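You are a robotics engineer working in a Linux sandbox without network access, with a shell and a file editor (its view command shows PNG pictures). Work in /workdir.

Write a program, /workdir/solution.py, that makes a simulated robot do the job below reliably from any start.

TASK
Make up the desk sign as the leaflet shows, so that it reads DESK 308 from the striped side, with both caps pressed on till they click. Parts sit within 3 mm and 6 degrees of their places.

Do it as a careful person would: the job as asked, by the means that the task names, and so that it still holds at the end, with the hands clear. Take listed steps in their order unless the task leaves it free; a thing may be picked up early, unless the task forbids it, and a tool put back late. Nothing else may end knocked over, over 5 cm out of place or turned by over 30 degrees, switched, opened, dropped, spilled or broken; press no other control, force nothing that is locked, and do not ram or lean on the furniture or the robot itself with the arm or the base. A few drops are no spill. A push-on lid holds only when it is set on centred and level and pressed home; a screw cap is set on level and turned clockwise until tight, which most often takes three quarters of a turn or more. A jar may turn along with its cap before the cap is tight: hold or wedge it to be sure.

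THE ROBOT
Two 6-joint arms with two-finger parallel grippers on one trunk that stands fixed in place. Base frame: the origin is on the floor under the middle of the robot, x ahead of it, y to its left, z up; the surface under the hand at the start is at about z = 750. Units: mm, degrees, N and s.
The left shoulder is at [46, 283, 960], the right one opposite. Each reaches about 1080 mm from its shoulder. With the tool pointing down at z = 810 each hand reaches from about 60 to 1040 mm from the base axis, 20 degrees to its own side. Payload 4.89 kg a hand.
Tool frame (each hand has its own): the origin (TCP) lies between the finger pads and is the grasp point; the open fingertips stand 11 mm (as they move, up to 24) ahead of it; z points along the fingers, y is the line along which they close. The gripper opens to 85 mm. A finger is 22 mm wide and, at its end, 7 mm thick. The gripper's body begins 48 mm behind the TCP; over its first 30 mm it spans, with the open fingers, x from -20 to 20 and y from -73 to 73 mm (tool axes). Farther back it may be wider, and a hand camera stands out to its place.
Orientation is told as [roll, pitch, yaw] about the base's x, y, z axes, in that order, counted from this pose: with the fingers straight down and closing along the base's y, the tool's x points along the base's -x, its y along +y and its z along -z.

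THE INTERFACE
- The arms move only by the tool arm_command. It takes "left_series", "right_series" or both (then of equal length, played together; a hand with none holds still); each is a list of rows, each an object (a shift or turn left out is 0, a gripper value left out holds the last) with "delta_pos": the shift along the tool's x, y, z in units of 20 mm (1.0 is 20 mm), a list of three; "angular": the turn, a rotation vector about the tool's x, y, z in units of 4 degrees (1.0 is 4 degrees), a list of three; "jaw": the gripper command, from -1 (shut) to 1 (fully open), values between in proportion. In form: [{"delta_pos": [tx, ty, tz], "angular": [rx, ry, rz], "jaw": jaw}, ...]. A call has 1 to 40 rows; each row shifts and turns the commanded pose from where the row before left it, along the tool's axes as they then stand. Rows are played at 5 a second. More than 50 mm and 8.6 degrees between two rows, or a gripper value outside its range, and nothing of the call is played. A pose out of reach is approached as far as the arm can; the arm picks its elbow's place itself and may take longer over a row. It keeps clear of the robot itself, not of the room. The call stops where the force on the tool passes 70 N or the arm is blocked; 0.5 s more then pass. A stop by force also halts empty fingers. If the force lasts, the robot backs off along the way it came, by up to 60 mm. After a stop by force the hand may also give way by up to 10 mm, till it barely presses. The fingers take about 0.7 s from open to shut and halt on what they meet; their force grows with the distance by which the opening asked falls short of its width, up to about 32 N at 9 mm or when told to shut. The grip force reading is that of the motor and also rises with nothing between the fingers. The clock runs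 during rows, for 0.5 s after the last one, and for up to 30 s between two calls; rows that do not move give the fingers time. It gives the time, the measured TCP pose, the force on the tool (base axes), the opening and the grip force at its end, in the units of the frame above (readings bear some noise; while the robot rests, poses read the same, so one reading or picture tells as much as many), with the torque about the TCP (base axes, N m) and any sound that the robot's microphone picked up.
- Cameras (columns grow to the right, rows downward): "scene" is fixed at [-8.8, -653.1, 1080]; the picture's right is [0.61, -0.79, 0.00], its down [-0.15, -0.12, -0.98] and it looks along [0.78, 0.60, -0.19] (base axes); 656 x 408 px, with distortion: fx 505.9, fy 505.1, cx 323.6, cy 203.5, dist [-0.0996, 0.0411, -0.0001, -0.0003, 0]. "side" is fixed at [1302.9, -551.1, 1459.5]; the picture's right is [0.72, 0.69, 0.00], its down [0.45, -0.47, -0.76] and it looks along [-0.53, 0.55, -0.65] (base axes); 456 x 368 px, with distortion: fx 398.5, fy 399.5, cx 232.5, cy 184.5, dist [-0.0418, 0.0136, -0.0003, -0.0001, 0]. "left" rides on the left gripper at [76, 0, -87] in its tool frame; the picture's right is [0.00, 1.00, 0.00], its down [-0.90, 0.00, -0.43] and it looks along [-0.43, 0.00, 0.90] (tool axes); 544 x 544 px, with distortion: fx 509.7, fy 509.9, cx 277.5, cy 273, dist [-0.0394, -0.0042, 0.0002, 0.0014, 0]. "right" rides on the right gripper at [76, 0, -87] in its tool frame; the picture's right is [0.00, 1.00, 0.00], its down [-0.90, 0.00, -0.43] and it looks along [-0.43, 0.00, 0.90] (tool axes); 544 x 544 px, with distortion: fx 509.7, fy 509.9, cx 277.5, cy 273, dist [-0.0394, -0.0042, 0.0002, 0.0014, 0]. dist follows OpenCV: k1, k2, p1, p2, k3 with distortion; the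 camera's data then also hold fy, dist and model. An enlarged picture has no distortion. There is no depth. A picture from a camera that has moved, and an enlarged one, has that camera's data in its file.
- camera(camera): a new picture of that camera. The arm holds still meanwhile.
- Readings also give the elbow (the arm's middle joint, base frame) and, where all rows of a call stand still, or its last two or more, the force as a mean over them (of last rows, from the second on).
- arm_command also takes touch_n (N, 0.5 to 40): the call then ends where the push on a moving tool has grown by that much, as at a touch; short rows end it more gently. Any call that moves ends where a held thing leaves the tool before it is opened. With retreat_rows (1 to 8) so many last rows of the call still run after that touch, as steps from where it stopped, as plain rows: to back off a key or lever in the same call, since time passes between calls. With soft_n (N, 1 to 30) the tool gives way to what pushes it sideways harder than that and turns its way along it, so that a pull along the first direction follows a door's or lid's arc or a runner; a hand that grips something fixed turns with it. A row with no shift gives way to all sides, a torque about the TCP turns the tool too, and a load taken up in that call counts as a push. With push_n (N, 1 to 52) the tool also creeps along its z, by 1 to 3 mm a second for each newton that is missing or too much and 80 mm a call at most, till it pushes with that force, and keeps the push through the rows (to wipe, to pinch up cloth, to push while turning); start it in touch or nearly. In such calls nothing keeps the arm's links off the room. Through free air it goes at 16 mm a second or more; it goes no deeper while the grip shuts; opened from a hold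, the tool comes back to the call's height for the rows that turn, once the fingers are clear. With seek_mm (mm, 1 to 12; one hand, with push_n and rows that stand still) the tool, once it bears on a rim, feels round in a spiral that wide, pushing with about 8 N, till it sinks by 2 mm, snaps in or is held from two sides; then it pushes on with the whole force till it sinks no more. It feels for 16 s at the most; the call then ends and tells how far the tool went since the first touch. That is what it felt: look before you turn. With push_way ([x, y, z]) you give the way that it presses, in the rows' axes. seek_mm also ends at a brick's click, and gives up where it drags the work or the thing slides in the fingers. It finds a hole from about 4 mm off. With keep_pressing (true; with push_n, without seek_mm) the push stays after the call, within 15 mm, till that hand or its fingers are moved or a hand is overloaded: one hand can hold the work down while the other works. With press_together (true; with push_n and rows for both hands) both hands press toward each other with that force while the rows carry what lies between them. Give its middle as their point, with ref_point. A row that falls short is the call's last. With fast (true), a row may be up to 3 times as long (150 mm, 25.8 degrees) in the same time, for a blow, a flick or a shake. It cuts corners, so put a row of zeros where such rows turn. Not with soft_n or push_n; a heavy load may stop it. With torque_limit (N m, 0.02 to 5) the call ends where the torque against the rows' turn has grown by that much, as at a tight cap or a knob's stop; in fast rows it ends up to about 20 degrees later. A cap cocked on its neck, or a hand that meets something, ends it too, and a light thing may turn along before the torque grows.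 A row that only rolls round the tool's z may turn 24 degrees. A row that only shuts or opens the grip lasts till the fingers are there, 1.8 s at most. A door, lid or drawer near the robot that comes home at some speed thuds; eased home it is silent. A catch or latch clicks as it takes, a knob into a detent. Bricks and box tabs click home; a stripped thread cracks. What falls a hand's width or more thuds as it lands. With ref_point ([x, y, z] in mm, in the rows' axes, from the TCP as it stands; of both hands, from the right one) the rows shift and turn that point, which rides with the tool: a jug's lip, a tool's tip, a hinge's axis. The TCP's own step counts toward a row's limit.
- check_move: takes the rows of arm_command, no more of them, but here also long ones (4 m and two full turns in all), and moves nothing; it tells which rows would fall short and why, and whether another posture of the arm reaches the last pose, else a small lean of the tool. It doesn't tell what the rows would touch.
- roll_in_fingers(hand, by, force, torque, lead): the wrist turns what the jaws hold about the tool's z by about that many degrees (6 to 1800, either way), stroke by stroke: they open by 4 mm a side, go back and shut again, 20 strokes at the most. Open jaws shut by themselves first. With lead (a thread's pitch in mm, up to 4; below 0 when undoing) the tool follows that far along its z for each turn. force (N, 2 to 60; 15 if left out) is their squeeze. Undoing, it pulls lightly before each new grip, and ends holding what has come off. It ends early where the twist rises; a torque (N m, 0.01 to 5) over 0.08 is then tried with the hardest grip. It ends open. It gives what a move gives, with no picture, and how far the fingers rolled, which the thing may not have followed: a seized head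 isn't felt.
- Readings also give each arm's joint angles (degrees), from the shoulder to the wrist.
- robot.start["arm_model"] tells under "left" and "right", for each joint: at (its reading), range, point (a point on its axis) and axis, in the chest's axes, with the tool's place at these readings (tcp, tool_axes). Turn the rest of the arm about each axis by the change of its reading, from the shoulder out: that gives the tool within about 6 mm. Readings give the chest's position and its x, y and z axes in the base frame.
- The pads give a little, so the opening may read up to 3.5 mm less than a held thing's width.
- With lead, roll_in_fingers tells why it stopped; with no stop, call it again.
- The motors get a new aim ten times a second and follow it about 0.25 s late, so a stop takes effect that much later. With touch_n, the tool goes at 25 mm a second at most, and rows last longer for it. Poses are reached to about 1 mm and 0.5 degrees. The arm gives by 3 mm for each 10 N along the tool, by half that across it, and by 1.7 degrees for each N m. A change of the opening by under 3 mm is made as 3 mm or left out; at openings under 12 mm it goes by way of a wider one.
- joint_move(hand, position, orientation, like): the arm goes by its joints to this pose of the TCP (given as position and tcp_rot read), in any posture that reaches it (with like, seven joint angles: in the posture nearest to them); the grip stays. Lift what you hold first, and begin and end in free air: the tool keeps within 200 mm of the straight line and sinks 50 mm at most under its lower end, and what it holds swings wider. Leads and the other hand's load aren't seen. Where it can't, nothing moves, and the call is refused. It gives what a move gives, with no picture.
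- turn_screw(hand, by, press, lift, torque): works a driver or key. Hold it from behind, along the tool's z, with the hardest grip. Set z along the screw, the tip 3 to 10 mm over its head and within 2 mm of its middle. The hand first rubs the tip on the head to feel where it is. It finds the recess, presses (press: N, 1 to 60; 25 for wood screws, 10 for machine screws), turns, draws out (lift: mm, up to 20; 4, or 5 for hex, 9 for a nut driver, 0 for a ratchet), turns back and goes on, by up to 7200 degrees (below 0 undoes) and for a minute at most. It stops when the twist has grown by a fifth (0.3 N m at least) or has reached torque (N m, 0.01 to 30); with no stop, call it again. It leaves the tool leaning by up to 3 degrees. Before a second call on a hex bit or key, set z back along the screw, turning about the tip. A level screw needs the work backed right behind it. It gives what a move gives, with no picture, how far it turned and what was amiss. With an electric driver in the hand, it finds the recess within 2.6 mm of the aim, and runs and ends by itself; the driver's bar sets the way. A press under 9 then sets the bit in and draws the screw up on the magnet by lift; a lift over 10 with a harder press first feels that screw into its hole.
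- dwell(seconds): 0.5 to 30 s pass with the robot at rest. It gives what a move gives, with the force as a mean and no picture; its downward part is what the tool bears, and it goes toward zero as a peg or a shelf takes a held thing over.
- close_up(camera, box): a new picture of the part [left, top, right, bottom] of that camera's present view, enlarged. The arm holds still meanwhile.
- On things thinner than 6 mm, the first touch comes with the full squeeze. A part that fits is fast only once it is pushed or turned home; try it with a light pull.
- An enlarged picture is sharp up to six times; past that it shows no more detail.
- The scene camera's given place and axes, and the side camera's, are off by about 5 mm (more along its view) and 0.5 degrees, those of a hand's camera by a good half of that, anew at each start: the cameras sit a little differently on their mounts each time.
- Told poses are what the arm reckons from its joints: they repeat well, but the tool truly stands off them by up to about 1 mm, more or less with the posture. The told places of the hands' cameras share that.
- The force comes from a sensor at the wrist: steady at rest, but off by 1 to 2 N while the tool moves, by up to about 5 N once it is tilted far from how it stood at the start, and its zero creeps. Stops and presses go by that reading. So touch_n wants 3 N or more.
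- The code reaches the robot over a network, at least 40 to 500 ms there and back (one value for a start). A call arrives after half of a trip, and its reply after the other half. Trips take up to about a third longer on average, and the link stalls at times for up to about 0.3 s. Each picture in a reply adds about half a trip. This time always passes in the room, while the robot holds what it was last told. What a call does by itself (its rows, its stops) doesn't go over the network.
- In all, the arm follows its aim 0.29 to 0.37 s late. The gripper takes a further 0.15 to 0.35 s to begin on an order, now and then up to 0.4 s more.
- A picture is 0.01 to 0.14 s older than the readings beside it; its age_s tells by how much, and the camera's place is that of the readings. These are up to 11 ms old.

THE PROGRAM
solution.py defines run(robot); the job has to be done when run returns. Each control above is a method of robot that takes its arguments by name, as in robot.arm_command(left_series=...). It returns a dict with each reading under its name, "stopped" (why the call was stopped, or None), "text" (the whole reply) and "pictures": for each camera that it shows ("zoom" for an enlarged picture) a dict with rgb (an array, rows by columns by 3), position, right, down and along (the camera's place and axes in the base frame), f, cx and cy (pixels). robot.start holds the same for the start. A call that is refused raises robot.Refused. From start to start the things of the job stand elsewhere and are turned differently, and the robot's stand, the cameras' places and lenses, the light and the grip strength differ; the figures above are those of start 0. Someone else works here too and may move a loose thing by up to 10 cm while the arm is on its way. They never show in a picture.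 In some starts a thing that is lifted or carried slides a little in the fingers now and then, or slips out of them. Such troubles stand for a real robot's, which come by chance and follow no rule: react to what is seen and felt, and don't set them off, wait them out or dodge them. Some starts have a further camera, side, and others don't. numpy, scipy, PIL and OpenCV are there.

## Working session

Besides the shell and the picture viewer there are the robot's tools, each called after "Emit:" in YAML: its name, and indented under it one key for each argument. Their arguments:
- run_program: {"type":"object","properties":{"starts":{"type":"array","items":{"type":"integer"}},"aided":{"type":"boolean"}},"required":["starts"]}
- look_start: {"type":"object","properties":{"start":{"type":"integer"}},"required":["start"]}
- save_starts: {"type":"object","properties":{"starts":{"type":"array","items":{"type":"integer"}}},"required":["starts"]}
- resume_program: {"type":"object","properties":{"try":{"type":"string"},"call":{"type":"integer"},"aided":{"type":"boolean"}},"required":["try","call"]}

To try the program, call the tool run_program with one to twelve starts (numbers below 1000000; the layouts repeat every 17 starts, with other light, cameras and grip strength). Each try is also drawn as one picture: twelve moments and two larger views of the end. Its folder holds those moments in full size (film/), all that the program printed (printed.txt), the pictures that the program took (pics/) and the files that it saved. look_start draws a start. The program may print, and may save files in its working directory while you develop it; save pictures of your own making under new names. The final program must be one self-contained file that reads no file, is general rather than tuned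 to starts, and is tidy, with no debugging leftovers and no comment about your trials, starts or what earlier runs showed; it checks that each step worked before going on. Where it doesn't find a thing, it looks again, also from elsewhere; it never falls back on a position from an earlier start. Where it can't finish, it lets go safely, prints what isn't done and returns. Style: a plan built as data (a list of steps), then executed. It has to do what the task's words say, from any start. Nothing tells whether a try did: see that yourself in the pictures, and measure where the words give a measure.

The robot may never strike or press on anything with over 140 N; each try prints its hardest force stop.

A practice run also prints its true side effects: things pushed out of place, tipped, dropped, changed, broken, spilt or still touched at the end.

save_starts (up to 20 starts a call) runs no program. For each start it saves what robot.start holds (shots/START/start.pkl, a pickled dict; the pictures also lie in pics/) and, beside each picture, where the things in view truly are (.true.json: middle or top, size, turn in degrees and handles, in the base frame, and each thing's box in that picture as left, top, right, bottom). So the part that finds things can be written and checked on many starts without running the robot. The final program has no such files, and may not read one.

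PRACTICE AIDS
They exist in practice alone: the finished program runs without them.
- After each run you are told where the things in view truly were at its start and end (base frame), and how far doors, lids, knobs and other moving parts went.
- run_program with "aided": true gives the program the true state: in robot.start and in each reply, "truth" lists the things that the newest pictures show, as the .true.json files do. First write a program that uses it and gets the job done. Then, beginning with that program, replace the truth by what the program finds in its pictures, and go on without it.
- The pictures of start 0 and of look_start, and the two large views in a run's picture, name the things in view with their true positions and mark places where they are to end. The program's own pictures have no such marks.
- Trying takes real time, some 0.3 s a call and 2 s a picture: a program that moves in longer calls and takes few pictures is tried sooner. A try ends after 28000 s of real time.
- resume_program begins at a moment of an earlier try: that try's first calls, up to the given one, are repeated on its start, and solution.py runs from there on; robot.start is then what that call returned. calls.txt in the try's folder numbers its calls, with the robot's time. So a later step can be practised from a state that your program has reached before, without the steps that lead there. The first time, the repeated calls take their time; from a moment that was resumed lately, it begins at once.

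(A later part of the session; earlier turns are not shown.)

```bash
cd /workdir && ls && wc -l src/*.py && cat build.sh && cat src/1_geometry.py src/2_vision.py
```

```text
build.sh
dev
lay.py
mont.py
pics
runs
shots
solution.py
src
src_v1
src_v2
src_v3
start0
  284 src/1_geometry.py
  243 src/2_vision.py
  339 src/3_finding.py
  263 src/4_motion.py
  180 src/5_planning.py
  460 src/6_job.py
 1769 total
#!/bin/bash
# build.sh [extra dev files...]  -> solution.py
cd /workdir
python3 - "$@" <<'PY'
import glob,sys
parts=[open(f).read().rstrip('\n') for f in sorted(glob.glob('src/[0-9]*.py'))+sys.argv[1:]]
open('solution.py','w').write('\n\n\n'.join(parts)+'\n')
PY
python3 -m py_compile solution.py && wc -l solution.py; rm -rf __pycache__
python3 -u dev/smoke.py
"""Makes up the desk sign: DESK 3 0 8 into the stand, the top rail over the pins, both caps pressed home.

Everything is found with the hand cameras, by fitting the parts' edges to the pictures. Lengths are
in mm, angles in degrees and forces in N; a pose is a 4 x 4 matrix. In a part's own axes x runs along
the text, z is up, and the printed or striped side faces -y.
"""
import functools
import itertools
from collections import namedtuple
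from dataclasses import dataclass, field

import cv2
import numpy as np
from scipy import ndimage
from scipy.optimize import least_squares
from scipy.spatial.transform import Rotation

# ---------------------------------------------------------------------------------------------------
# The plan
# ---------------------------------------------------------------------------------------------------

# seat: the part's middle in the stand's axes; depth: how far it goes into its slot or onto its pin.
Step = namedtuple('Step', 'name part seat depth clicks')

PLAN = [
    Step('the DESK tile in its slot', 'DESK', (-58.2, 0, 44), 11, False),
    Step('the 3 tile in its slot', '3', (4.6, 0, 44), 11, False),
    Step('the 0 tile in its slot', '0', (43.4, 0, 44), 11, False),
    Step('the 8 tile in its slot', '8', (82.2, 0, 44), 11, False),
    Step('the top rail on the posts', 'rail', (0, 0, 75), 22, False),
    Step('the left cap pressed on', 'cap', (-110, 0, 89.75), 8, True),
    Step('the right cap pressed on', 'cap', (110, 0, 89.75), 8, True),
]

DESK = 750.0


class Trouble(Exception):
    """Something did not go as expected; the desk has to be looked over again."""


# ---------------------------------------------------------------------------------------------------
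# Geometry
# ---------------------------------------------------------------------------------------------------

X, Y, Z = np.eye(3)


def norm(vectors):
    return np.linalg.norm(vectors, axis=-1)


def unit(vectors):
    return vectors / np.maximum(norm(vectors), 1e-9)[..., None]


def frame(position=(0, 0, 0), turn=(0, 0, 0)):
    """A pose from a position and either a rotation vector or a rotation matrix."""
    pose = np.eye(4)
    pose[:3, :3] = turn if np.ndim(turn) == 2 else cv2.Rodrigues(np.radians(turn))[0]
    pose[:3, 3] = position
    return pose


def inverse(pose):
    return frame(-pose[:3, 3] @ pose[:3, :3], pose[:3, :3].T)


def apply(pose, points):
    return np.asarray(points) @ pose[:3, :3].T + pose[:3, 3]


def shifted(pose, shift):
    return frame(pose[:3, 3] + shift, pose[:3, :3])


def turned(pose, turn, about):
    return frame(about, turn) @ shifted(pose, -np.asarray(about))


def turn_of(pose):
    return Rotation.from_matrix(pose[:3, :3]).as_rotvec(degrees=True)


def bearing(vector):
    return np.degrees(np.arctan2(vector[1], vector[0]))


Box = namedtuple('Box', 'pose half')


def box(corner, opposite):
    return Box(frame(np.add(corner, opposite) / 2), np.abs(np.subtract(opposite, corner)) / 2)


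def placed(boxes, pose):
    return [Box(pose @ each.pose, each.half) for each in boxes]


def surface(solid, spacing):
    """A grid of points over the faces of a box, its corners included."""
    grid = np.array(list(itertools.product(
        *(np.linspace(-half, half, 2 + int(2 * half / spacing)) for half in solid.half))))
    return apply(solid.pose, grid[(np.abs(grid) >= solid.half - 1e-6).any(axis=1)])


def distances(points, boxes):
    """For each point, the distance to the nearest box (0 inside one)."""
    nearest = np.full(len(points), np.inf)
    for pose, half in boxes:
        outside = np.abs((points - pose[:3, 3]) @ pose[:3, :3]) - half
        nearest = np.minimum(nearest, norm(np.maximum(outside, 0)))
    return nearest


def near(boxes, point, reach):
    return [solid for solid in boxes if distances(point[None], [solid])[0] < reach]


def hidden(points, eye, boxes, inset=0.0):
    """For each point, whether a box lies between it and the eye."""
    covered = np.zeros(len(points), bool)
    for pose, half in boxes:
        start = (points - pose[:3, 3]) @ pose[:3, :3]
        way = (eye - points) @ pose[:3, :3] + 1e-9
        near, far = (inset - half - start) / way, (half - inset - start) / way
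        enter, leave = np.minimum(near, far).max(axis=1), np.maximum(near, far).min(axis=1)
        covered |= (enter < leave) & (leave > 0) & (enter < 1)
    return covered


# ---------------------------------------------------------------------------------------------------
# The shapes of the things
# ---------------------------------------------------------------------------------------------------

def line(start, end, spacing, dark=None):
    """Samples of an edge, as rows of: point, direction, way to its dark side (zero if not known)."""
    start, end = np.array(start, float), np.array(end, float)
    count = max(1, round(norm(end - start) / spacing))
    points = start + (np.arange(count)[:, None] + 0.5) / count * (end - start)
    inward = 0 * points if dark is None else unit(dark - points)
    return np.hstack([points, np.tile(unit(end - start), (count, 1)), inward])


def loop(corners, dark=False):
    """Samples round a closed outline; short sides are sampled more densely than long ones."""
    corners = np.array(corners, float)
    return np.vstack([line(a, b, np.clip(norm(b - a) / 14, 0.9, 6), corners.mean(axis=0) if dark else None)
                      for a, b in zip(corners, np.roll(corners, 1, axis=0))])


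def rectangle(x0, x1, y0, y1, z, dark=False):
    return loop([(x0, y0, z), (x1, y0, z), (x1, y1, z), (x0, y1, z)], dark)


def ring(middle, radius, count):
    angles = np.arange(count) * 2 * np.pi / count
    return middle + radius * np.stack([np.cos(angles), np.sin(angles), 0 * angles], axis=1)


def creases(solid, inset):
    """Samples of the twelve edges of a box."""
    x, y, z = solid.half - inset
    rows = [rectangle(-x, x, -y, y, level) for level in (-z, z)]
    rows += [line((a, b, -z), (a, b, z), z / 6) for a in (-x, x) for b in (-y, y)]
    return np.vstack(rows) + np.r_[solid.pose[:3, 3], np.zeros(6)]


@dataclass(eq=False)
class Shape:
    """A dark convex thing is known by the outline of its hull, any other by its marked edges."""
    boxes: list
    edges: np.ndarray = None
    hull: np.ndarray = None

    @property
    def half(self):
        return self.boxes[0].half

    def outline(self, camera):
        """Edge samples as seen by a camera whose pose is given in the shape's axes."""
        if self.hull is None:
            return self.edges
        seen = apply(inverse(camera), self.hull)
        flat = 1000 * seen[:, :2] / np.maximum(seen[:, 2:], 1)
        return loop(self.hull[cv2.convexHull(flat.astype(np.float32), returnPoints=False)[:, 0]], dark=True)


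def stand_shape():
    posts = [box((side * 102, -8, 12), (side * 118, 8, 68)) for side in (-1, 1)]
    pins = [box((side * 107, -3, 68), (side * 113, 3, 90)) for side in (-1, 1)]
    edges = [rectangle(-118, 118, -31, -23, 12.2, dark=True)] + [creases(post, 0.15) for post in posts]
    edges += [line((-102, y, 27), (102, y, 27), 8) for y in (-7.65, 7.65)]
    edges += [rectangle(a, b, -2.8, 2.8, 27) for a, b in ((-100.6, -15.8), (-13.8, 23), (25, 61.8), (63.8, 100.6))]
    return Shape([box((-128, -36, 0), (128, 36, 12)), box((-103, -8, 10), (103, 8, 27))] + posts + pins,
                 edges=np.vstack(edges))


def tile_shape(width):
    half = np.array([width / 2, 2.5, 28])
    corners = np.array(list(itertools.product((-1, 1), repeat=3)))
    return Shape([box(-half, half)], hull=np.vstack([corners * (half - 0.55 * (1 - axis)) for axis in (X, Y, Z)]))


def rail_shape():
    bar = box((-118, -8, -7), (118, 8, 7))
    holes = [loop(ring((x, 0, z), 3.35, 20), dark=True) for x in (-110, 110) for z in (-7, 7)]
    return Shape([bar], edges=np.vstack([creases(bar, 0.25)] + holes))


def cap_shape():
    profile = ((7.9, -7.75), (7.9, 5.2), (7.4, 6.4), (4.5, 7.4), (1, 7.75))
    return Shape([box((-7.8, -7.8, -7.75), (7.8, 7.8, 7.75))],
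                 hull=np.vstack([ring(z * Z, radius, 40) for radius, z in profile]))


def block_shape(length):
    wood = box((-length / 2, -24, 0), (length / 2, 24, 18))
    return Shape([wood], edges=creases(wood, 0.3))


STAND, RAIL, CAP = stand_shape(), rail_shape(), cap_shape()
WORD_TILE, DIGIT_TILE = tile_shape(84), tile_shape(36)
TILES = (WORD_TILE, DIGIT_TILE)
STRIPE = box((-118, -31, 12), (118, -23, 12.4))
RAILED_STAND = Shape(STAND.boxes + placed(RAIL.boxes, frame(75 * Z)),
                     edges=np.vstack([STAND.edges, creases(placed(RAIL.boxes, frame(75 * Z))[0], 0.25)]))
BLOCK_SLOTS = {
    block_shape(210): ((-75, DIGIT_TILE), (0, WORD_TILE), (75, DIGIT_TILE)),
    block_shape(170): ((-55, DIGIT_TILE), (0, DIGIT_TILE), (55, DIGIT_TILE)),
}


def shape_of(part):
    return {'DESK': WORD_TILE, 'rail': RAIL, 'cap': CAP}.get(part, DIGIT_TILE)


@dataclass(eq=False)
class Thing:
    """label: what it is or what it reads, if that is known; holder: boxes round the hand that has it."""
    shape: Shape
    pose: np.ndarray
    label: str = ''
    holder: list = field(default_factory=list)

    @property
    def name(self):
        return f'{self.label} tile'.strip() if self.shape in TILES else self.label

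    @property
    def position(self):
        return self.pose[:3, 3]

    @property
    def corners(self):
        return np.vstack([surface(solid, 1000) for solid in solids([self])])


def solids(things):
    return [solid for thing in things for solid in placed(thing.shape.boxes, thing.pose)]


def fingertip(opening):
    """How far the fingertips stand ahead of the TCP."""
    return np.sqrt(57 ** 2 - (opening / 2 - 6) ** 2) - 33


def gripper_boxes(opening):
    """The gripper in its tool's axes, the two pads first."""
    gap, tip = opening / 2, fingertip(opening)
    finger = [(11, gap, gap + 7, tip - 37.5, tip), (8, gap + 7, gap + 13, tip - 40, tip - 6),
              (14, gap + 0.5, gap + 29, tip - 56, tip - 37), (19.5, min(gap + 1, 7), max(gap + 14, 20), -84, tip - 56),
              (6, 20, max(63, gap + 32), -94, tip - 50)]
    return ([box((-x, side * y0, z0), (x, side * y1, z1)) for x, y0, y1, z0, z1 in finger for side in (-1, 1)]
            + [box((-20, -42, -100), (20, 42, -48)), box((-38, -38, -190), (38, 38, -100)),
               box((-55, -17, -122), (-30, 17, -84))])


CAMERA = frame((76, 0, -87), np.array([[0, 1, 0], [-0.9025, 0, -0.4307], [-0.4307, 0, 0.9025]]).T)
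CAMERA_BOX = Box(CAMERA @ frame((0, 0, -14)), np.array([15, 14, 14]))

# Where chair, partition and divider may be.
ROOM = [box((0, -900, 0), (410, 900, DESK + 125)), box((1215, -900, 0), (1500, 900, DESK + 290)),
        box((480, -900, 0), (1500, -690, DESK + 225))]
# ---------------------------------------------------------------------------------------------------
# Pictures, and fitting shapes to them
# ---------------------------------------------------------------------------------------------------

# The cells into which the desk is divided.
CELL = 2.0
GRID = np.stack(np.meshgrid(np.arange(370, 1250, CELL), np.arange(-690, 690, CELL), [DESK], indexing='ij'), -1)[:, :, 0]


class View:
    """An undistorted picture. mount, the true camera in the told camera's axes, is shared with the hand."""

    def __init__(self, picture, mount, blockers):
        axes = np.array([picture['right'], picture['down'], picture['along']]).T
        self.told = frame(picture['position'], Rotation.from_matrix(axes).as_matrix())
        self.mount, self.blockers = mount, blockers
        self.focal = picture['f']
        self.centre = np.array([picture['cx'], picture['cy']]) - 0.5
        self.rgb = np.ascontiguousarray(picture['rgb'], np.uint8)

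    @property
    def camera(self):
        return self.told @ self.mount

    @property
    def eye(self):
        return self.camera[:3, 3]

    def scale(self, point):
        """Pixels to the mm at a point."""
        return self.focal / max((point - self.eye) @ self.camera[:3, 2], 30)

    def project(self, points, camera=None):
        seen = apply(inverse(self.camera if camera is None else camera), points)
        return seen[..., :2] / np.maximum(seen[..., 2:], 1) * self.focal + self.centre

    def ray(self, pixels):
        flat = (np.asarray(pixels) - self.centre) / self.focal
        return unit(flat @ self.camera[:3, :2].T + self.camera[:3, 2])

    def ground(self, pixels, height):
        """Where the pixels' rays meet the level plane so far above the desk."""
        way = self.ray(pixels)
        return self.eye + way * (DESK + height - self.eye[2]) / np.minimum(way[..., 2:], -0.05)

    def beside(self, boxes, margin):
        """1 where the picture shows none of the boxes."""
        rows, columns = self.rgb.shape[:2]
        pixels = np.stack(np.meshgrid(np.arange(1.5, columns, 4), np.arange(1.5, rows, 4)), axis=-1)
        covered = hidden(self.eye + 2000 * self.ray(pixels).reshape(-1, 3), self.eye, boxes, -margin)
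        return np.uint8(cv2.resize(np.float32(covered).reshape(pixels.shape[:2]), (columns, rows)) < 0.1)

    def clear(self):
        """1 where the picture shows something else than the gripper or its own rim."""
        return np.pad(self.beside(self.blockers, 1.2)[3:-3, 3:-3], 3)

    def desk_colour(self):
        return np.float32(np.percentile(cv2.GaussianBlur(self.rgb, (0, 0), 0.8)[self.clear > 0], 75, axis=0))

    @property
    def shades(self):
        """Red, green and blue as shares of the desk's."""
        return cv2.split(cv2.GaussianBlur(self.rgb / self.desk_colour, (0, 0), 0.8))

    def filled(self, mask):
        """A mask with print and glints filled in."""
        patches = ndimage.label(~mask)[0]
        small = np.bincount(patches.ravel()) < 500 * self.scale(self.ground(self.centre, 20)) ** 2
        return (mask | small[patches]) * self.clear

    def darker(self, share):
        return self.filled(self.shades[0] < share)

    def dark(self):
        """1 where the picture is as dark as tiles and caps are."""
        return self.darker(0.52)

    def navy(self):
        """1 where the picture has the tiles' colour."""
        red, green, blue = (cv2.blur(shade, (3, 3)) + 0.03 for shade in self.shades)
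        core = ndimage.binary_opening((blue > 0.6 * (red + green)) & (red < 0.75))
        return self.filled(ndimage.binary_dilation(core, iterations=3) & (red < 0.75))

    def rims(self):
        """For 16 directions, the pixels to the nearest edge at which something dark ends in that direction."""
        red = self.shades[0]
        shade = np.log(cv2.GaussianBlur(red, (0, 0), 0.8) + 0.1)
        right, down = (np.int16(1000 * cv2.Sobel(shade, cv2.CV_32F, *order)) for order in ((1, 0), (0, 1)))
        edges = (cv2.Canny(right, down, 160, 360, L2gradient=True) > 0) & (cv2.erode(red, np.ones((5, 5))) < 0.7)
        others = (~edges | (np.cos(np.arctan2(down, right) - angle) < 0.92) for angle in np.arange(16) * np.pi / 8)
        return np.stack([np.float16(cv2.distanceTransform(np.uint8(each), cv2.DIST_L2, 3)) for each in others])

    def sees(self, points, boxes=()):
        return (self.value(self.clear, points) > 0) & ~hidden(points, self.eye, boxes, 0.45)

    def value(self, image, points):
        """An image's values at the pixels that show the points."""
        pixels = np.clip(np.rint(self.project(points)), 0, np.array(image.shape[1::-1]) - 1).astype(int)
        return image[pixels[..., 1], pixels[..., 0]]

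    def sample(self, pixels):
        """The picture's colours at a two-dimensional array of pixels."""
        return np.float32(cv2.remap(self.rgb, np.float32(pixels), None, cv2.INTER_LINEAR, borderMode=cv2.BORDER_REPLICATE))

    def chart(self, image, height):
        """An image's values at the cells of the grid, raised by a height."""
        lens = np.array([[self.focal, 0, self.centre[0]], [0, self.focal, self.centre[1]], [0, 0, 1]])
        warp = lens @ self.camera[:3, :3].T @ np.c_[CELL * Y, CELL * X, GRID[0, 0] + height * Z - self.eye]
        return cv2.warpPerspective(np.float32(image), warp, GRID.shape[1::-1], flags=cv2.INTER_LINEAR | cv2.WARP_INVERSE_MAP)


def nudged(pose, change):
    """The pose after a small shift and turn in its own axes."""
    return pose @ frame(change[:3], change[3:])


class Trace:
    """How strong an edge the picture has at each distance across a shape's visible edges."""

    STEP = 0.5
    FAINT = 0.018

    def __init__(self, view, shape, pose, reach, boxes):
        rows = shape.outline(inverse(pose) @ view.camera)
        own = placed(shape.boxes, pose) if shape.hull is None else []
        rows = rows[view.sees(apply(pose, rows[:, :3]), list(boxes) + own)]
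        self.view, self.points = view, rows[:, :3]
        if not len(rows):
            return
        self.scale = view.scale(apply(pose, self.points.mean(axis=0)))
        self.pixels = view.project(apply(pose, self.points))
        along = unit(view.project(apply(pose, self.points + 0.1 * rows[:, 3:6])) - self.pixels)
        self.across = along[:, ::-1] * (1, -1)
        darker = np.sign(self.offsets(view.project(apply(pose, self.points + 0.1 * rows[:, 6:]))))
        self.slopes = np.stack([self.offsets(view.project(apply(nudged(pose, change), self.points))) / 0.1
                                for change in 0.1 * np.eye(6)], axis=1)

        self.middle = int((reach * self.scale + 5) / self.STEP)
        steps = np.arange(-self.middle, self.middle + 1) * self.STEP
        lines = self.pixels[:, None] + steps[:, None] * self.across[:, None]
        profile = np.mean([view.sample(lines + side * along[:, None]) for side in (-1.5, -0.5, 0.5, 1.5)], axis=0)
        rise = ndimage.gaussian_filter1d(profile, 1.6, axis=1, order=1) / self.STEP
        rise /= profile.mean(axis=(1, 2), keepdims=True) + 40
        self.strength = np.sqrt((rise ** 2).mean(axis=2)) * (darker[:, None] * rise.sum(axis=2) <= 0)

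    def offsets(self, pixels):
        return ((pixels - self.pixels) * self.across).sum(axis=1)

    def merit(self, changes, slack):
        """For each change of pose, how many samples come within slack (mm) of an edge."""
        clear = self.strength ** 2 / (self.strength ** 2 + (2.5 * self.FAINT) ** 2)
        width = 1 + 2 * int(slack * self.scale / self.STEP)
        clear = ndimage.uniform_filter1d(ndimage.maximum_filter1d(clear, width, axis=1), width, axis=1)
        index = np.rint(changes @ self.slopes.T / self.STEP + self.middle).astype(int)
        return clear[np.arange(len(clear)), np.clip(index, 0, 2 * self.middle)].sum(axis=1)

    def snap(self, slack):
        """Picks the edge that is strong and near for each sample; found is nan where there is none."""
        low, mid, high = self.strength[:, :-2], self.strength[:, 1:-1], self.strength[:, 2:]
        place = np.arange(1 - self.middle, self.middle) + (low - high) / np.minimum(2 * (low - 2 * mid + high), -1e-9)
        away = place * self.STEP / max(slack * self.scale, 1.2)
        peaks = (mid > low) & (mid >= high) & (mid > self.FAINT) & (np.abs(away) < 2)
        best = np.arange(len(mid)), np.where(peaks, mid / (1 + away ** 2), 0).argmax(axis=1)
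        self.found = np.where(peaks[best], place[best] * self.STEP, np.nan)
        return self

    def misses(self, pose, camera=None):
        """Pixels between the shape's edges at this pose and the edges found; nan where there is none."""
        return self.offsets(self.view.project(apply(pose, self.points), camera)) - self.found

    def hits(self, pose):
        return np.abs(self.misses(pose)) < max(0.9, 0.35 * self.scale)


def trace_all(views, shape, pose, reach, boxes):
    traces = [Trace(view, shape, pose, reach, boxes) for view in views]
    return [trace for trace in traces if len(trace.points) >= 8]


def solve(misses, spread):
    """The changes, each about as large as its spread, that bring the misses to zero, outliers aside."""
    spread = np.array(spread, float)
    free = np.eye(len(spread))[spread > 0] * spread

    def residuals(values):
        off = np.nan_to_num(np.concatenate(misses(values @ free))) / 0.5
        return np.r_[np.sign(off) * np.sqrt(np.log1p(off ** 2)), 2 * values]

    def slopes(values):
        here = residuals(values)
        return np.stack([(residuals(values + step) - here) / 1e-4 for step in 1e-4 * np.eye(len(free))], axis=1)

    return least_squares(residuals, np.zeros(len(free)), slopes, max_nfev=30).x @ free


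# support: the share of the visible edge samples that were found; weakest: the same for the worst-fixed direction.
Fit = namedtuple('Fit', 'pose support weakest samples traces', defaults=(0.0, 0.0, 0, ()))


def fit(shape, pose, views, spread, boxes=()):
    """Fits a shape to the views. spread: how far off the pose may be along and about its own axes."""
    spread = np.array(spread, float)
    lever = np.radians([norm(np.delete(shape.half, axis)) for axis in range(3)])
    doubt = max(spread[:3].max(), (spread[3:] * lever).max())
    random = np.random.default_rng(0)
    share = 1.0
    while share * doubt > 0.7:
        traces = trace_all(views, shape, pose, 2 * share * doubt, boxes)
        if not traces:
            return Fit(pose)
        changes = random.uniform(-share, share, (2500, 6)) * spread
        merit = sum(trace.merit(changes, share * doubt / 9) for trace in traces)
        pose = nudged(pose, changes[merit.argmax()])
        share /= 3
    for slack in (0.6, 0.3):
        traces = [trace.snap(slack) for trace in trace_all(views, shape, pose, 2 * slack, boxes)]
        if not traces:
            return Fit(pose)
        pose = nudged(pose, solve(lambda change: [trace.misses(nudged(pose, change)) for trace in traces], spread))
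    hits = np.concatenate([trace.hits(pose) for trace in traces])
    weight = unit(np.vstack([trace.slopes[:, :3] for trace in traces]))[:, spread[:3] >= 1] ** 2
    weakest = (hits @ weight / (weight.sum(axis=0) + 0.5)).min(initial=1.0)
    return Fit(pose, hits.mean(), weakest, len(hits), traces)


def calibrate(fits, mount):
    """Corrects a camera's mount so that fits of one level thing from several sides agree; gives its pose."""
    traces = [each.traces[0] for each in fits]
    pose = frame(np.r_[fits[0].pose[:2, 3], DESK], bearing(fits[0].pose[:3, 0]) * Z)

    def misses(change):
        return [trace.misses(nudged(pose, change[:6]), trace.view.told @ nudged(mount, change[6:])) for trace in traces]

    spread = np.array([20, 20, 0.3, 0, 0, 5, 4, 4, 6, 0.4, 0.4, 0.4])
    rough = solve(lambda change: [each / 12 for each in misses(change)], spread)
    change = rough + solve(lambda change: misses(rough + change), spread / 4)
    mount[:] = nudged(mount, change[6:])
    return nudged(pose, change[:6])
```

```bash
cd /workdir && cat src/3_finding.py
```

```text
# ---------------------------------------------------------------------------------------------------
# Finding the things
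# ---------------------------------------------------------------------------------------------------

# The tiles' print, 2 mm to a character; its middle lies 4 mm above the tile's.
PRINT = """
    ...#####...  ...#####...  ...#####...  .#########.  ...#####...  ............................
    ..#######..  ..#######..  .########..  .#########.  ..#######..  ............................
    .#########.  .#########.  .#########.  .#########.  .#########.  ............................
    .###...###.  .###...###.  .###...###.  .###.......  .###...###.  ............................
    .......###.  ####...####  .###...###.  .###.......  .###.......  .#####...####..####..##..##.
    ......###..  ###.....###  .####.####.  .########..  .###.###...  .######..##...##.###.##.##..
    ....####...  ###.....###  ..#######..  .#########.  .#########.  .#...##..#....###....##.##..
    ....#####..  ###.....###  .#########.  .####..###.  .#########.  .#....#..####..####..####...
    ......####.  ###.....###  .###...###.  .......####  .###...###.  .#...##..##......###.####...
    .......###.  ####...####  .###...###.  .......####  .###...###.  .##..##..#....##..##.##.##..
    .###...###.  .###...###.  .###...###.  .###...###.  .###...###.  .#####...####..####..##..##.
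    .#########.  .#########.  .#########.  .#########.  .#########.  .###.....####...##....#...#.
    ..#######..  ..#######..  .########..  ..#######..  ..#######..  ............................
    ...#####...  ...#####...  ...#####...  ...#####...  ...#####...  ............................
"""
GLYPHS = {label: np.float32([[mark == '#' for mark in row] for row in rows]) for label, rows in
          zip(('3', '0', '8', '5', '6', 'DESK'), zip(*(row.split() for row in PRINT.strip().splitlines())))}


def raised_print(views):
    """Points above the desk at which print is matched between two views."""
    sift = cv2.SIFT_create(contrastThreshold=0.02)
    features = [(view, *sift.detectAndCompute(np.uint8(view.rgb.mean(axis=2)), view.clear)) for view in views]
    points = []
    for (a, keys_a, marks_a), (b, keys_b, marks_b) in itertools.combinations(features, 2):
        if min(len(keys_a), len(keys_b)) < 2 or norm(a.eye - b.eye) < 150:
            continue
        for match, second in cv2.BFMatcher().knnMatch(marks_a, marks_b, k=2):
            if match.distance < 0.75 * second.distance:
                rays = np.c_[a.ray(keys_a[match.queryIdx].pt), -b.ray(keys_b[match.trainIdx].pt)]
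                ranges = np.linalg.lstsq(rays, b.eye - a.eye, rcond=None)[0]
                point = a.eye + ranges[0] * rays[:, 0]
                if norm(rays @ ranges + a.eye - b.eye) < 10 and 150 < ranges[0] < 1100 and 20 < point[2] - DESK < 280:
                    points.append(point)
    return np.array(points)


def densest(values, width):
    """For each value, whether it is among the most that lie within that width of one another."""
    ordered = np.sort(values)
    first = ordered[(np.searchsorted(ordered, ordered + width) - np.arange(len(values))).argmax()]
    return (values >= first) & (values < first + width)


def find_leaflet(points):
    """The leaflet as a leaning slab through points of its print; a list of one or none."""
    if len(points) < 100:
        return []
    faces = []
    for heading in range(0, 360, 2):
        axes = (frame(turn=heading * Z) @ frame(turn=-25 * X))[:3, :3]
        face = points[densest(points @ axes[:, 0], 390)] @ axes
        faces.append((face[densest(face[:, 1], 12)], axes))
    face, axes = max(faces, key=lambda each: len(each[0]))
    depth, (left, right) = face[:, 1].mean(), np.percentile(face[:, 0], (1, 99))
    middle = axes @ ((left + right) / 2, depth, (DESK + 133 - depth * axes[2, 1]) / axes[2, 2])
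    half = np.clip(420 - (right - left) / 2, 215, 270)
    return [Thing(Shape([box((-half, -6, -150), (half, 150, 152))]), frame(middle, axes), 'leaflet')]


def edge_chart(views, height):
    """For eight directions, how well the views agree on an edge over each cell of the desk, at a height."""
    total, count = np.zeros((8, *GRID.shape[:2]), np.float32), 0.5
    for view in views:
        valid = cv2.erode(np.floor(view.chart(view.clear, height)), np.ones((5, 5)))
        shade = cv2.GaussianBlur(np.log(view.chart(view.rgb.mean(axis=2), height) + 20), (0, 0), 0.6)
        size, angle = cv2.cartToPolar(*np.gradient(shade))
        size = valid * size ** 2 / (size ** 2 + 0.04 ** 2)
        for index, layer in enumerate(total):
            agreement = np.maximum(-np.cos(2 * angle - np.float32(index * np.pi / 4)), 0)
            layer += cv2.dilate(size * agreement ** 2, None)
        count = count + valid
    return np.uint16(100 * total / count)


def likely_poses(shape, views, boxes, lift=0.0):
    """Poses at which the level edges of a shape match the views, best first, none of them within a box."""
    rows = shape.edges[(np.abs(shape.edges[:, 5]) < 0.1) & (shape.edges[:, 2] > 1)]
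    rows = rows[::max(1, len(rows) // 100)]
    heights = np.rint(rows[:, 2] + lift)
    rim = int(norm(rows[:, :2]).max() / CELL) + 2
    charts = {height: np.pad(edge_chart(views, height), ((0, 0), (rim, rim), (rim, rim))) for height in set(heights)}
    size = GRID.shape[:2]
    best, headings = np.zeros(size, np.uint16), np.zeros(size)
    for heading in np.arange(0, 360 if shape is STAND else 180, 2.0):
        pose = frame(turn=heading * Z)
        cells = np.rint(apply(pose, rows[:, :3])[:, :2] / CELL).astype(int) + rim
        directions = np.rint(bearing(apply(pose, rows[:, 3:6]).T) / 22.5).astype(int) % 8
        score = np.zeros(size, np.uint16)
        for height, direction, (row, column) in zip(heights, directions, cells):
            score += charts[height][direction, row:row + size[0], column:column + size[1]]
        headings[score > best] = heading
        best = np.maximum(best, score)
    peaks = np.argwhere((best == ndimage.maximum_filter(best, 15)) & (best > 0.5 * best.max()))
    peaks = [tuple(peak) for peak in peaks[distances(GRID[tuple(peaks.T)] + (lift + 3) * Z, boxes) > 0]]
    return [frame(GRID[peak] + lift * Z, headings[peak] * Z) for peak in sorted(peaks, key=best.item)[:-6:-1]]


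def level_spread(pose, shift, turn):
    """The freedom of a thing that stays on what it lies on."""
    up = np.arange(3) == np.abs(pose[2, :3]).argmax()
    return np.r_[shift * ~up, turn * up]


def darkness(points, views, masks, boxes):
    """For each point, the share of the views of it whose masks mark it dark, and the number of those views."""
    seen = np.array([view.sees(points, boxes) for view in views])
    dark = np.array([view.value(mask, points) for view, mask in zip(views, masks)])
    return (dark * seen).sum(axis=0) / np.maximum(seen.sum(axis=0), 1), seen.sum(axis=0)


def is_wood(thing, views):
    points = surface(solids([thing])[0], 8)
    colours = np.vstack([view.value(view.rgb, points[view.sees(points)]) / np.percentile(view.rgb, 70, axis=(0, 1))
                         for view in views])
    return np.mean(colours[:, 0] > 1.35 * colours[:, 2]) > 0.35


def find_blocks(views, known):
    """The slotted blocks, and the tiles that stand in them."""
    boxes, things = solids(known), []
    fits = [(shape, fit(shape, pose, views, (4, 4, 0, 0, 0, 2), boxes)) for shape in BLOCK_SLOTS
            for pose in likely_poses(shape, views, boxes) if is_wood(Thing(shape, pose), views)]
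    for shape, found in sorted(fits, key=lambda each: -each[1].support - each[1].weakest):
        block = Thing(shape, found.pose, 'block')
        if any(thing.shape is shape or norm(thing.position - block.position) < 45 for thing in things):
            continue
        things.append(block)
        for x, tile_shape in BLOCK_SLOTS[shape]:
            tile = Thing(tile_shape, block.pose @ frame((x, 0, 34)))
            face = surface(Box(tile.pose @ frame(10 * Z), tile_shape.half - (3, 2.5, 13)), 5)
            if darkness(face, views, [view.dark for view in views], boxes)[0].mean() > 0.5:
                read_tile(tile, views, boxes)
                things.append(tile)
    return things


def find_rail(views, known):
    """The rail on the desk, or lying across something low; a list of one or none."""
    boxes = solids(known)
    for lift, spread in ((7, (4, 4, 1.5, 0, 0, 2)), (19, (12, 12, 10, 0, 9, 4)),
                         (36, (16, 16, 12, 0, 18, 5)), (86, (14, 14, 14, 0, 9, 4))):
        fits = [fit(RAIL, pose, views, spread, boxes) for pose in likely_poses(RAIL, views, ROOM + boxes, lift)]
        fits = [each for each in fits if each.support > 0.4 and each.weakest > 0.3
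                and (distances(apply(each.pose, np.outer(np.linspace(-115, 115, 24), X)), boxes) > 0.5).all()]
        if fits:
            return [Thing(RAIL, max(fits, key=lambda each: each.support).pose, 'rail')]
    return []


def find_spots(views, masks, known, alike_boxes, agreement):
    """What the masks mark besides the known things that look alike: upright caps as such, all else as spots."""
    boxes = solids(known)
    strange = [cv2.morphologyEx(mask * view.beside(alike_boxes, 2), cv2.MORPH_OPEN, np.ones((4, 4)))
               for view, mask in zip(views, masks)]
    heights = np.arange(4, 100, 5)
    solid = np.zeros((len(heights), *GRID.shape[:2]), bool)
    for layer, height in zip(solid, heights):
        patches = ndimage.label(sum(view.chart(mask, height) for view, mask in zip(views, strange)) > 1.4)[0]
        chosen = (np.bincount(patches.ravel()) < 6000)[patches]
        share, count = darkness(GRID[chosen] + height * Z, views, masks, boxes)
        layer[chosen] = (share > agreement) & (count >= 2) & (distances(GRID[chosen] + height * Z, boxes) > 2)
    groups = ndimage.label(ndimage.binary_dilation(solid, np.ones((1, 3, 3))), np.ones((3, 3, 3)))[0][solid]
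    levels, rows, columns = np.nonzero(solid)
    cells, things = GRID[rows, columns] + np.outer(heights[levels], Z), []
    for points in sorted((cells[groups == index] for index in set(groups)), key=len, reverse=True):
        low, high, middle = points.min(axis=0) - 3, points.max(axis=0) + 3, points.mean(axis=0)
        borne = np.minimum(distances(points, boxes), points[:, 2] - DESK).min() < 8
        if len(points) < 50 or not borne or (high - low).max() > 140:
            continue
        foot = points[points[:, 2] < low[2] + 9].mean(axis=0)
        cap = fit(CAP, frame(np.r_[foot[:2], DESK + CAP.half[2]]), views, (4, 4, 0, 0, 0, 0), boxes)
        if cap.weakest > 0.5 and (high - low).max() < 45:
            things.append(Thing(CAP, cap.pose, 'cap'))
        else:
            things.append(Thing(Shape([box(low - middle, high - middle)]), frame(middle), 'spot'))
    return things


def find_strays(views, stand, known):
    """Caps and fallen tiles: first what is navy, then what is very dark, then what is fairly dark."""
    things = []
    for masks, alike_boxes, agreement in (([view.navy for view in views], [STRIPE], 0.7),
                                          ([view.darker(0.47) for view in views], [], 0.78),
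                                          ([view.darker(0.62) for view in views], STAND.boxes, 0.65)):
        alike_boxes = placed(alike_boxes, stand.pose) + solids(each for each in known + things if each.shape.edges is None)
        things += find_spots(views, masks, known + things, alike_boxes, agreement)
    return things


def read_tile(tile, views, boxes):
    """Reads a tile's print and turns its axes to match; the label is left empty if no print is seen."""
    readings = [(0.5, '', tile.pose)]
    for view, turn, (label, glyph) in itertools.product(views, (0 * X, 180 * X, 180 * Y, 180 * Z), GLYPHS.items()):
        pose = tile.pose @ frame(turn=turn)
        facing = -pose[:3, 1] @ unit(view.eye - tile.position)
        if shape_of(label) is not tile.shape or facing < 0.3:
            continue
        model = cv2.GaussianBlur(np.pad(np.kron(glyph, np.ones((2, 2), np.float32)), 2), (0, 0), 0.9)
        down, across = np.indices(np.add(model.shape, 6))
        points = apply(pose, np.stack([across - across.mean(), 0 * down - 2.5, 4 + down.mean() - down], axis=-1))
        if view.sees(points[::4, ::4].reshape(-1, 3), boxes).mean() > 0.85:
            face = view.sample(view.project(points))[..., 1]
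            readings.append((cv2.matchTemplate(face, model, cv2.TM_CCOEFF_NORMED).max(), label, pose))
    _, tile.label, tile.pose = max(readings, key=lambda reading: reading[0])


def read_cap(cap, views, boxes):
    """Turns a cap's axes over if the black of its hole shows at the top, or fails to show at the bottom."""
    ends = [(view, end) for view in views for end in (-1, 1) if view.sees(cap.position[None], boxes)[0]]
    if ends:
        view, end = max(ends, key=lambda each: each[1] * cap.pose[:3, 2] @ unit(each[0].eye - cap.position))
        face = np.vstack([ring(7 * end * Z, radius, 8 * radius) for radius in range(1, 6)])
        black, grey = np.percentile(view.value(view.shades[1], apply(cap.pose, face)), (10, 65))
        if (black < 0.38 * grey) == (end > 0):
            cap.pose = fit(CAP, cap.pose @ frame(-Z, 180 * X), views, (1, 1, 2, 2, 2, 0), boxes).pose


def read_rail(rail, views, boxes):
    """Turns a rail's axes over if the dark line of its groove shows at the top, or fails to show at the bottom."""
    along, across = np.meshgrid(np.arange(-90, 91, 4.0), np.arange(-6, 6.1, 0.5))
    upright = 0
    for view, end in itertools.product(views, (-1, 1)):
        points = apply(rail.pose, np.stack([along, across, 0 * along + 7 * end], axis=-1))
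        seen = view.sees(points[12], boxes)
        if seen.sum() > 10 and end * rail.pose[:3, 2] @ unit(view.eye - rail.position) > 0.3:
            profile = np.median(view.value(view.shades[1], points[:, seen]), axis=1)
            middle = np.abs(across[:, 0]) < 3.8
            upright += end * (profile[middle].min() / np.median(profile[~middle]) - 0.78)
    if upright < 0:
        rail.pose = rail.pose @ frame(turn=180 * X)


def may_be_tile(shape, pose, views, boxes):
    """Whether a tile at this pose would be mostly outside the boxes, where the views show some navy."""
    faces = surface(Box(pose, 0.85 * shape.half), 6)
    share, count = darkness(faces, views, [view.navy for view in views], boxes)
    return share @ count > 0.17 * count.sum() and np.mean(distances(faces, boxes) == 0) < 0.33


def tile_poses(middle, views, boxes):
    """A few (shape, pose) near a point at which a tile's outline follows the edges in all views."""
    cells = middle + 3 * (np.indices((61, 61, 61)).reshape(3, -1).T - 30)
    seen = [view.sees(cells, boxes) for view in views]
    dark, count = darkness(cells, views, [view.darker(0.72) for view in views], boxes)
    unlikely = np.where(count > 0, 1 - dark, 0.5) + (cells[:, 2] < DESK - 2) + (distances(cells, boxes) == 0)
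    shares = np.linspace(0.1, 0.9, 4)[:, None, None, None]

    def cell(points):
        return np.clip(np.rint((points - middle) / 3).astype(int) + 30, 0, 60) @ (61 * 61, 61, 1)

    def misfit(shape, turns, places, reach):
        corners = (shape.half * [(1, 0, 1), (1, 0, -1), (-1, 0, -1), (-1, 0, 1)]) @ turns.transpose(0, 2, 1)
        cost = unlikely[cell(places[:, None] + 0.8 * shares * corners)].mean(axis=(0, 2)) / 2
        corners = corners + places[:, None]
        rim = cell(corners + shares * (np.roll(corners, 1, axis=1) - corners))
        for view, visible in zip(views, seen):
            pixels = view.project(corners)
            sides = np.roll(pixels, 1, axis=1) - pixels
            out = unit(sides)[..., ::-1] * (1, -1)
            out *= np.sign((out * (pixels - pixels.mean(axis=1, keepdims=True))).sum(axis=2, keepdims=True))
            thick = np.abs((out * (view.project(corners + 2.3 * turns[:, None, :, 1]) - pixels)).sum(axis=2, keepdims=True))
            spots = np.clip(pixels + thick * out + shares * sides + 0.5, 0, len(view.rgb) - 1).astype(int)
            way = np.rint(np.arctan2(out[..., 1], out[..., 0]) * 8 / np.pi).astype(int) % 16
            off = np.minimum(view.rims[way, spots[..., 1], spots[..., 0]] / (reach * view.scale(middle)), 1)
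            cost += np.where(visible[rim], off, 0.65).mean(axis=(0, 2)) / len(views)
        return cost

    random, found = np.random.default_rng(0), []
    for shape in TILES:
        turns, places = Rotation.random(60000, random).as_matrix(), random.normal(middle - 8 * Z, (11, 11, 17), (60000, 3))
        batches = zip(np.split(turns, 10), np.split(places, 10))
        kept = np.concatenate([misfit(shape, *batch, 14) for batch in batches]).argsort()[:500]
        for reach in np.geomspace(14, 2, 16):
            size = (24 * len(kept), 3)
            turns = Rotation.from_rotvec(random.normal(0, reach / 90, size)).as_matrix() @ turns[kept].repeat(24, axis=0)
            places = random.normal(places[kept].repeat(24, axis=0), reach / 5)
            costs = misfit(shape, turns, places, reach).reshape(-1, 24)
            kept = (24 * np.arange(len(costs)) + costs.argmin(axis=1))[costs.min(axis=1).argsort()[:int(0.8 * len(costs))]]
        found += [(shape, frame(places[index], turns[index])) for index in kept[:2]]
    return [each for each in found if may_be_tile(*each, views, boxes)]


def cap_poses(middle, boxes):
    """(shape, pose) for the ways in which a cap can rest at a place, on the desk or on what is below it."""
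    column = np.linspace(middle, np.r_[middle[:2], DESK], 100)
    place = np.r_[middle[:2], column[distances(column, boxes) == 0, 2].max(initial=DESK) + CAP.half[2]]
    return [(CAP, frame(place))] + [(CAP, frame(place, heading * Z) @ frame(turn=90 * Y)) for heading in range(0, 180, 20)]


def rested(shape, pose):
    """The pose made exactly level where it nearly is, and then set on the desk or a block's slot if it is near."""
    if shape is CAP and abs(pose[2, 2]) < 0.98:
        pose = pose @ frame(turn=bearing(pose[2, :3]) * Z)
    axis = np.abs(pose[2, :3]).argmax()
    lean = np.degrees(np.cross(pose[:3, axis] * np.sign(pose[2, axis]), Z))
    if norm(lean) > {CAP: 12, RAIL: 1.5}.get(shape, 4):
        return pose
    pose = turned(pose, lean, pose[:3, 3])
    gap = pose[2, 3] - shape.half[axis] - DESK
    drop = min(gap, gap - 6, key=abs)
    return shifted(pose, -drop * Z) if abs(drop) < 2.5 else pose


def identify(thing, views, boxes):
    """Settles what a thing is and how it lies, from close views of it; tells whether that worked."""
    boxes = near(boxes, thing.position, 160)
    spreads = {RAIL: (4, 4, 2, 2, 1, 2), CAP: (3, 3, 3, 8, 8, 0)}

    def guesses():
        if thing.shape in (RAIL, CAP, *TILES):
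            yield [(thing.shape, thing.pose @ frame(turn=roll * X)) for roll in ((0, 90) if thing.shape is RAIL else (0,))]
        if thing.shape is not RAIL:
            yield cap_poses(thing.position, boxes) + tile_poses(thing.position, views, boxes)

    for group in guesses():
        fits = [(shape, fit(shape, pose, views, spreads.get(shape, (3, 3, 2, 3, 3, 3)), boxes)) for shape, pose in group]
        fits = [(shape, each) for shape, each in fits
                if each.support > (0.7 if shape is CAP else 0.5) and each.weakest > 0.35 and each.samples > 22 * len(views)]
        if fits:
            shape, best = max(fits, key=lambda each: (each[1].support - 0.45) * each[1].samples + 40 * each[1].weakest)
            thing.shape, thing.pose, thing.label = shape, best.pose, {RAIL: 'rail', CAP: 'cap'}.get(shape, '')
            {RAIL: read_rail, CAP: read_cap}.get(shape, read_tile)(thing, views, boxes)
            thing.pose = rested(shape, thing.pose)
            return True
    return False


def free_radius(views):
    """For each cell, how far round it the views show nothing but bare desk."""
    bright = sum(view.chart(view.clear - view.dark, 0) for view in views)
    seen = sum(view.chart(view.clear, 0) for view in views)
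    return CELL * ndimage.distance_transform_edt(np.pad(bright > 0.7 * seen + 0.1, 1))[1:-1, 1:-1]
```

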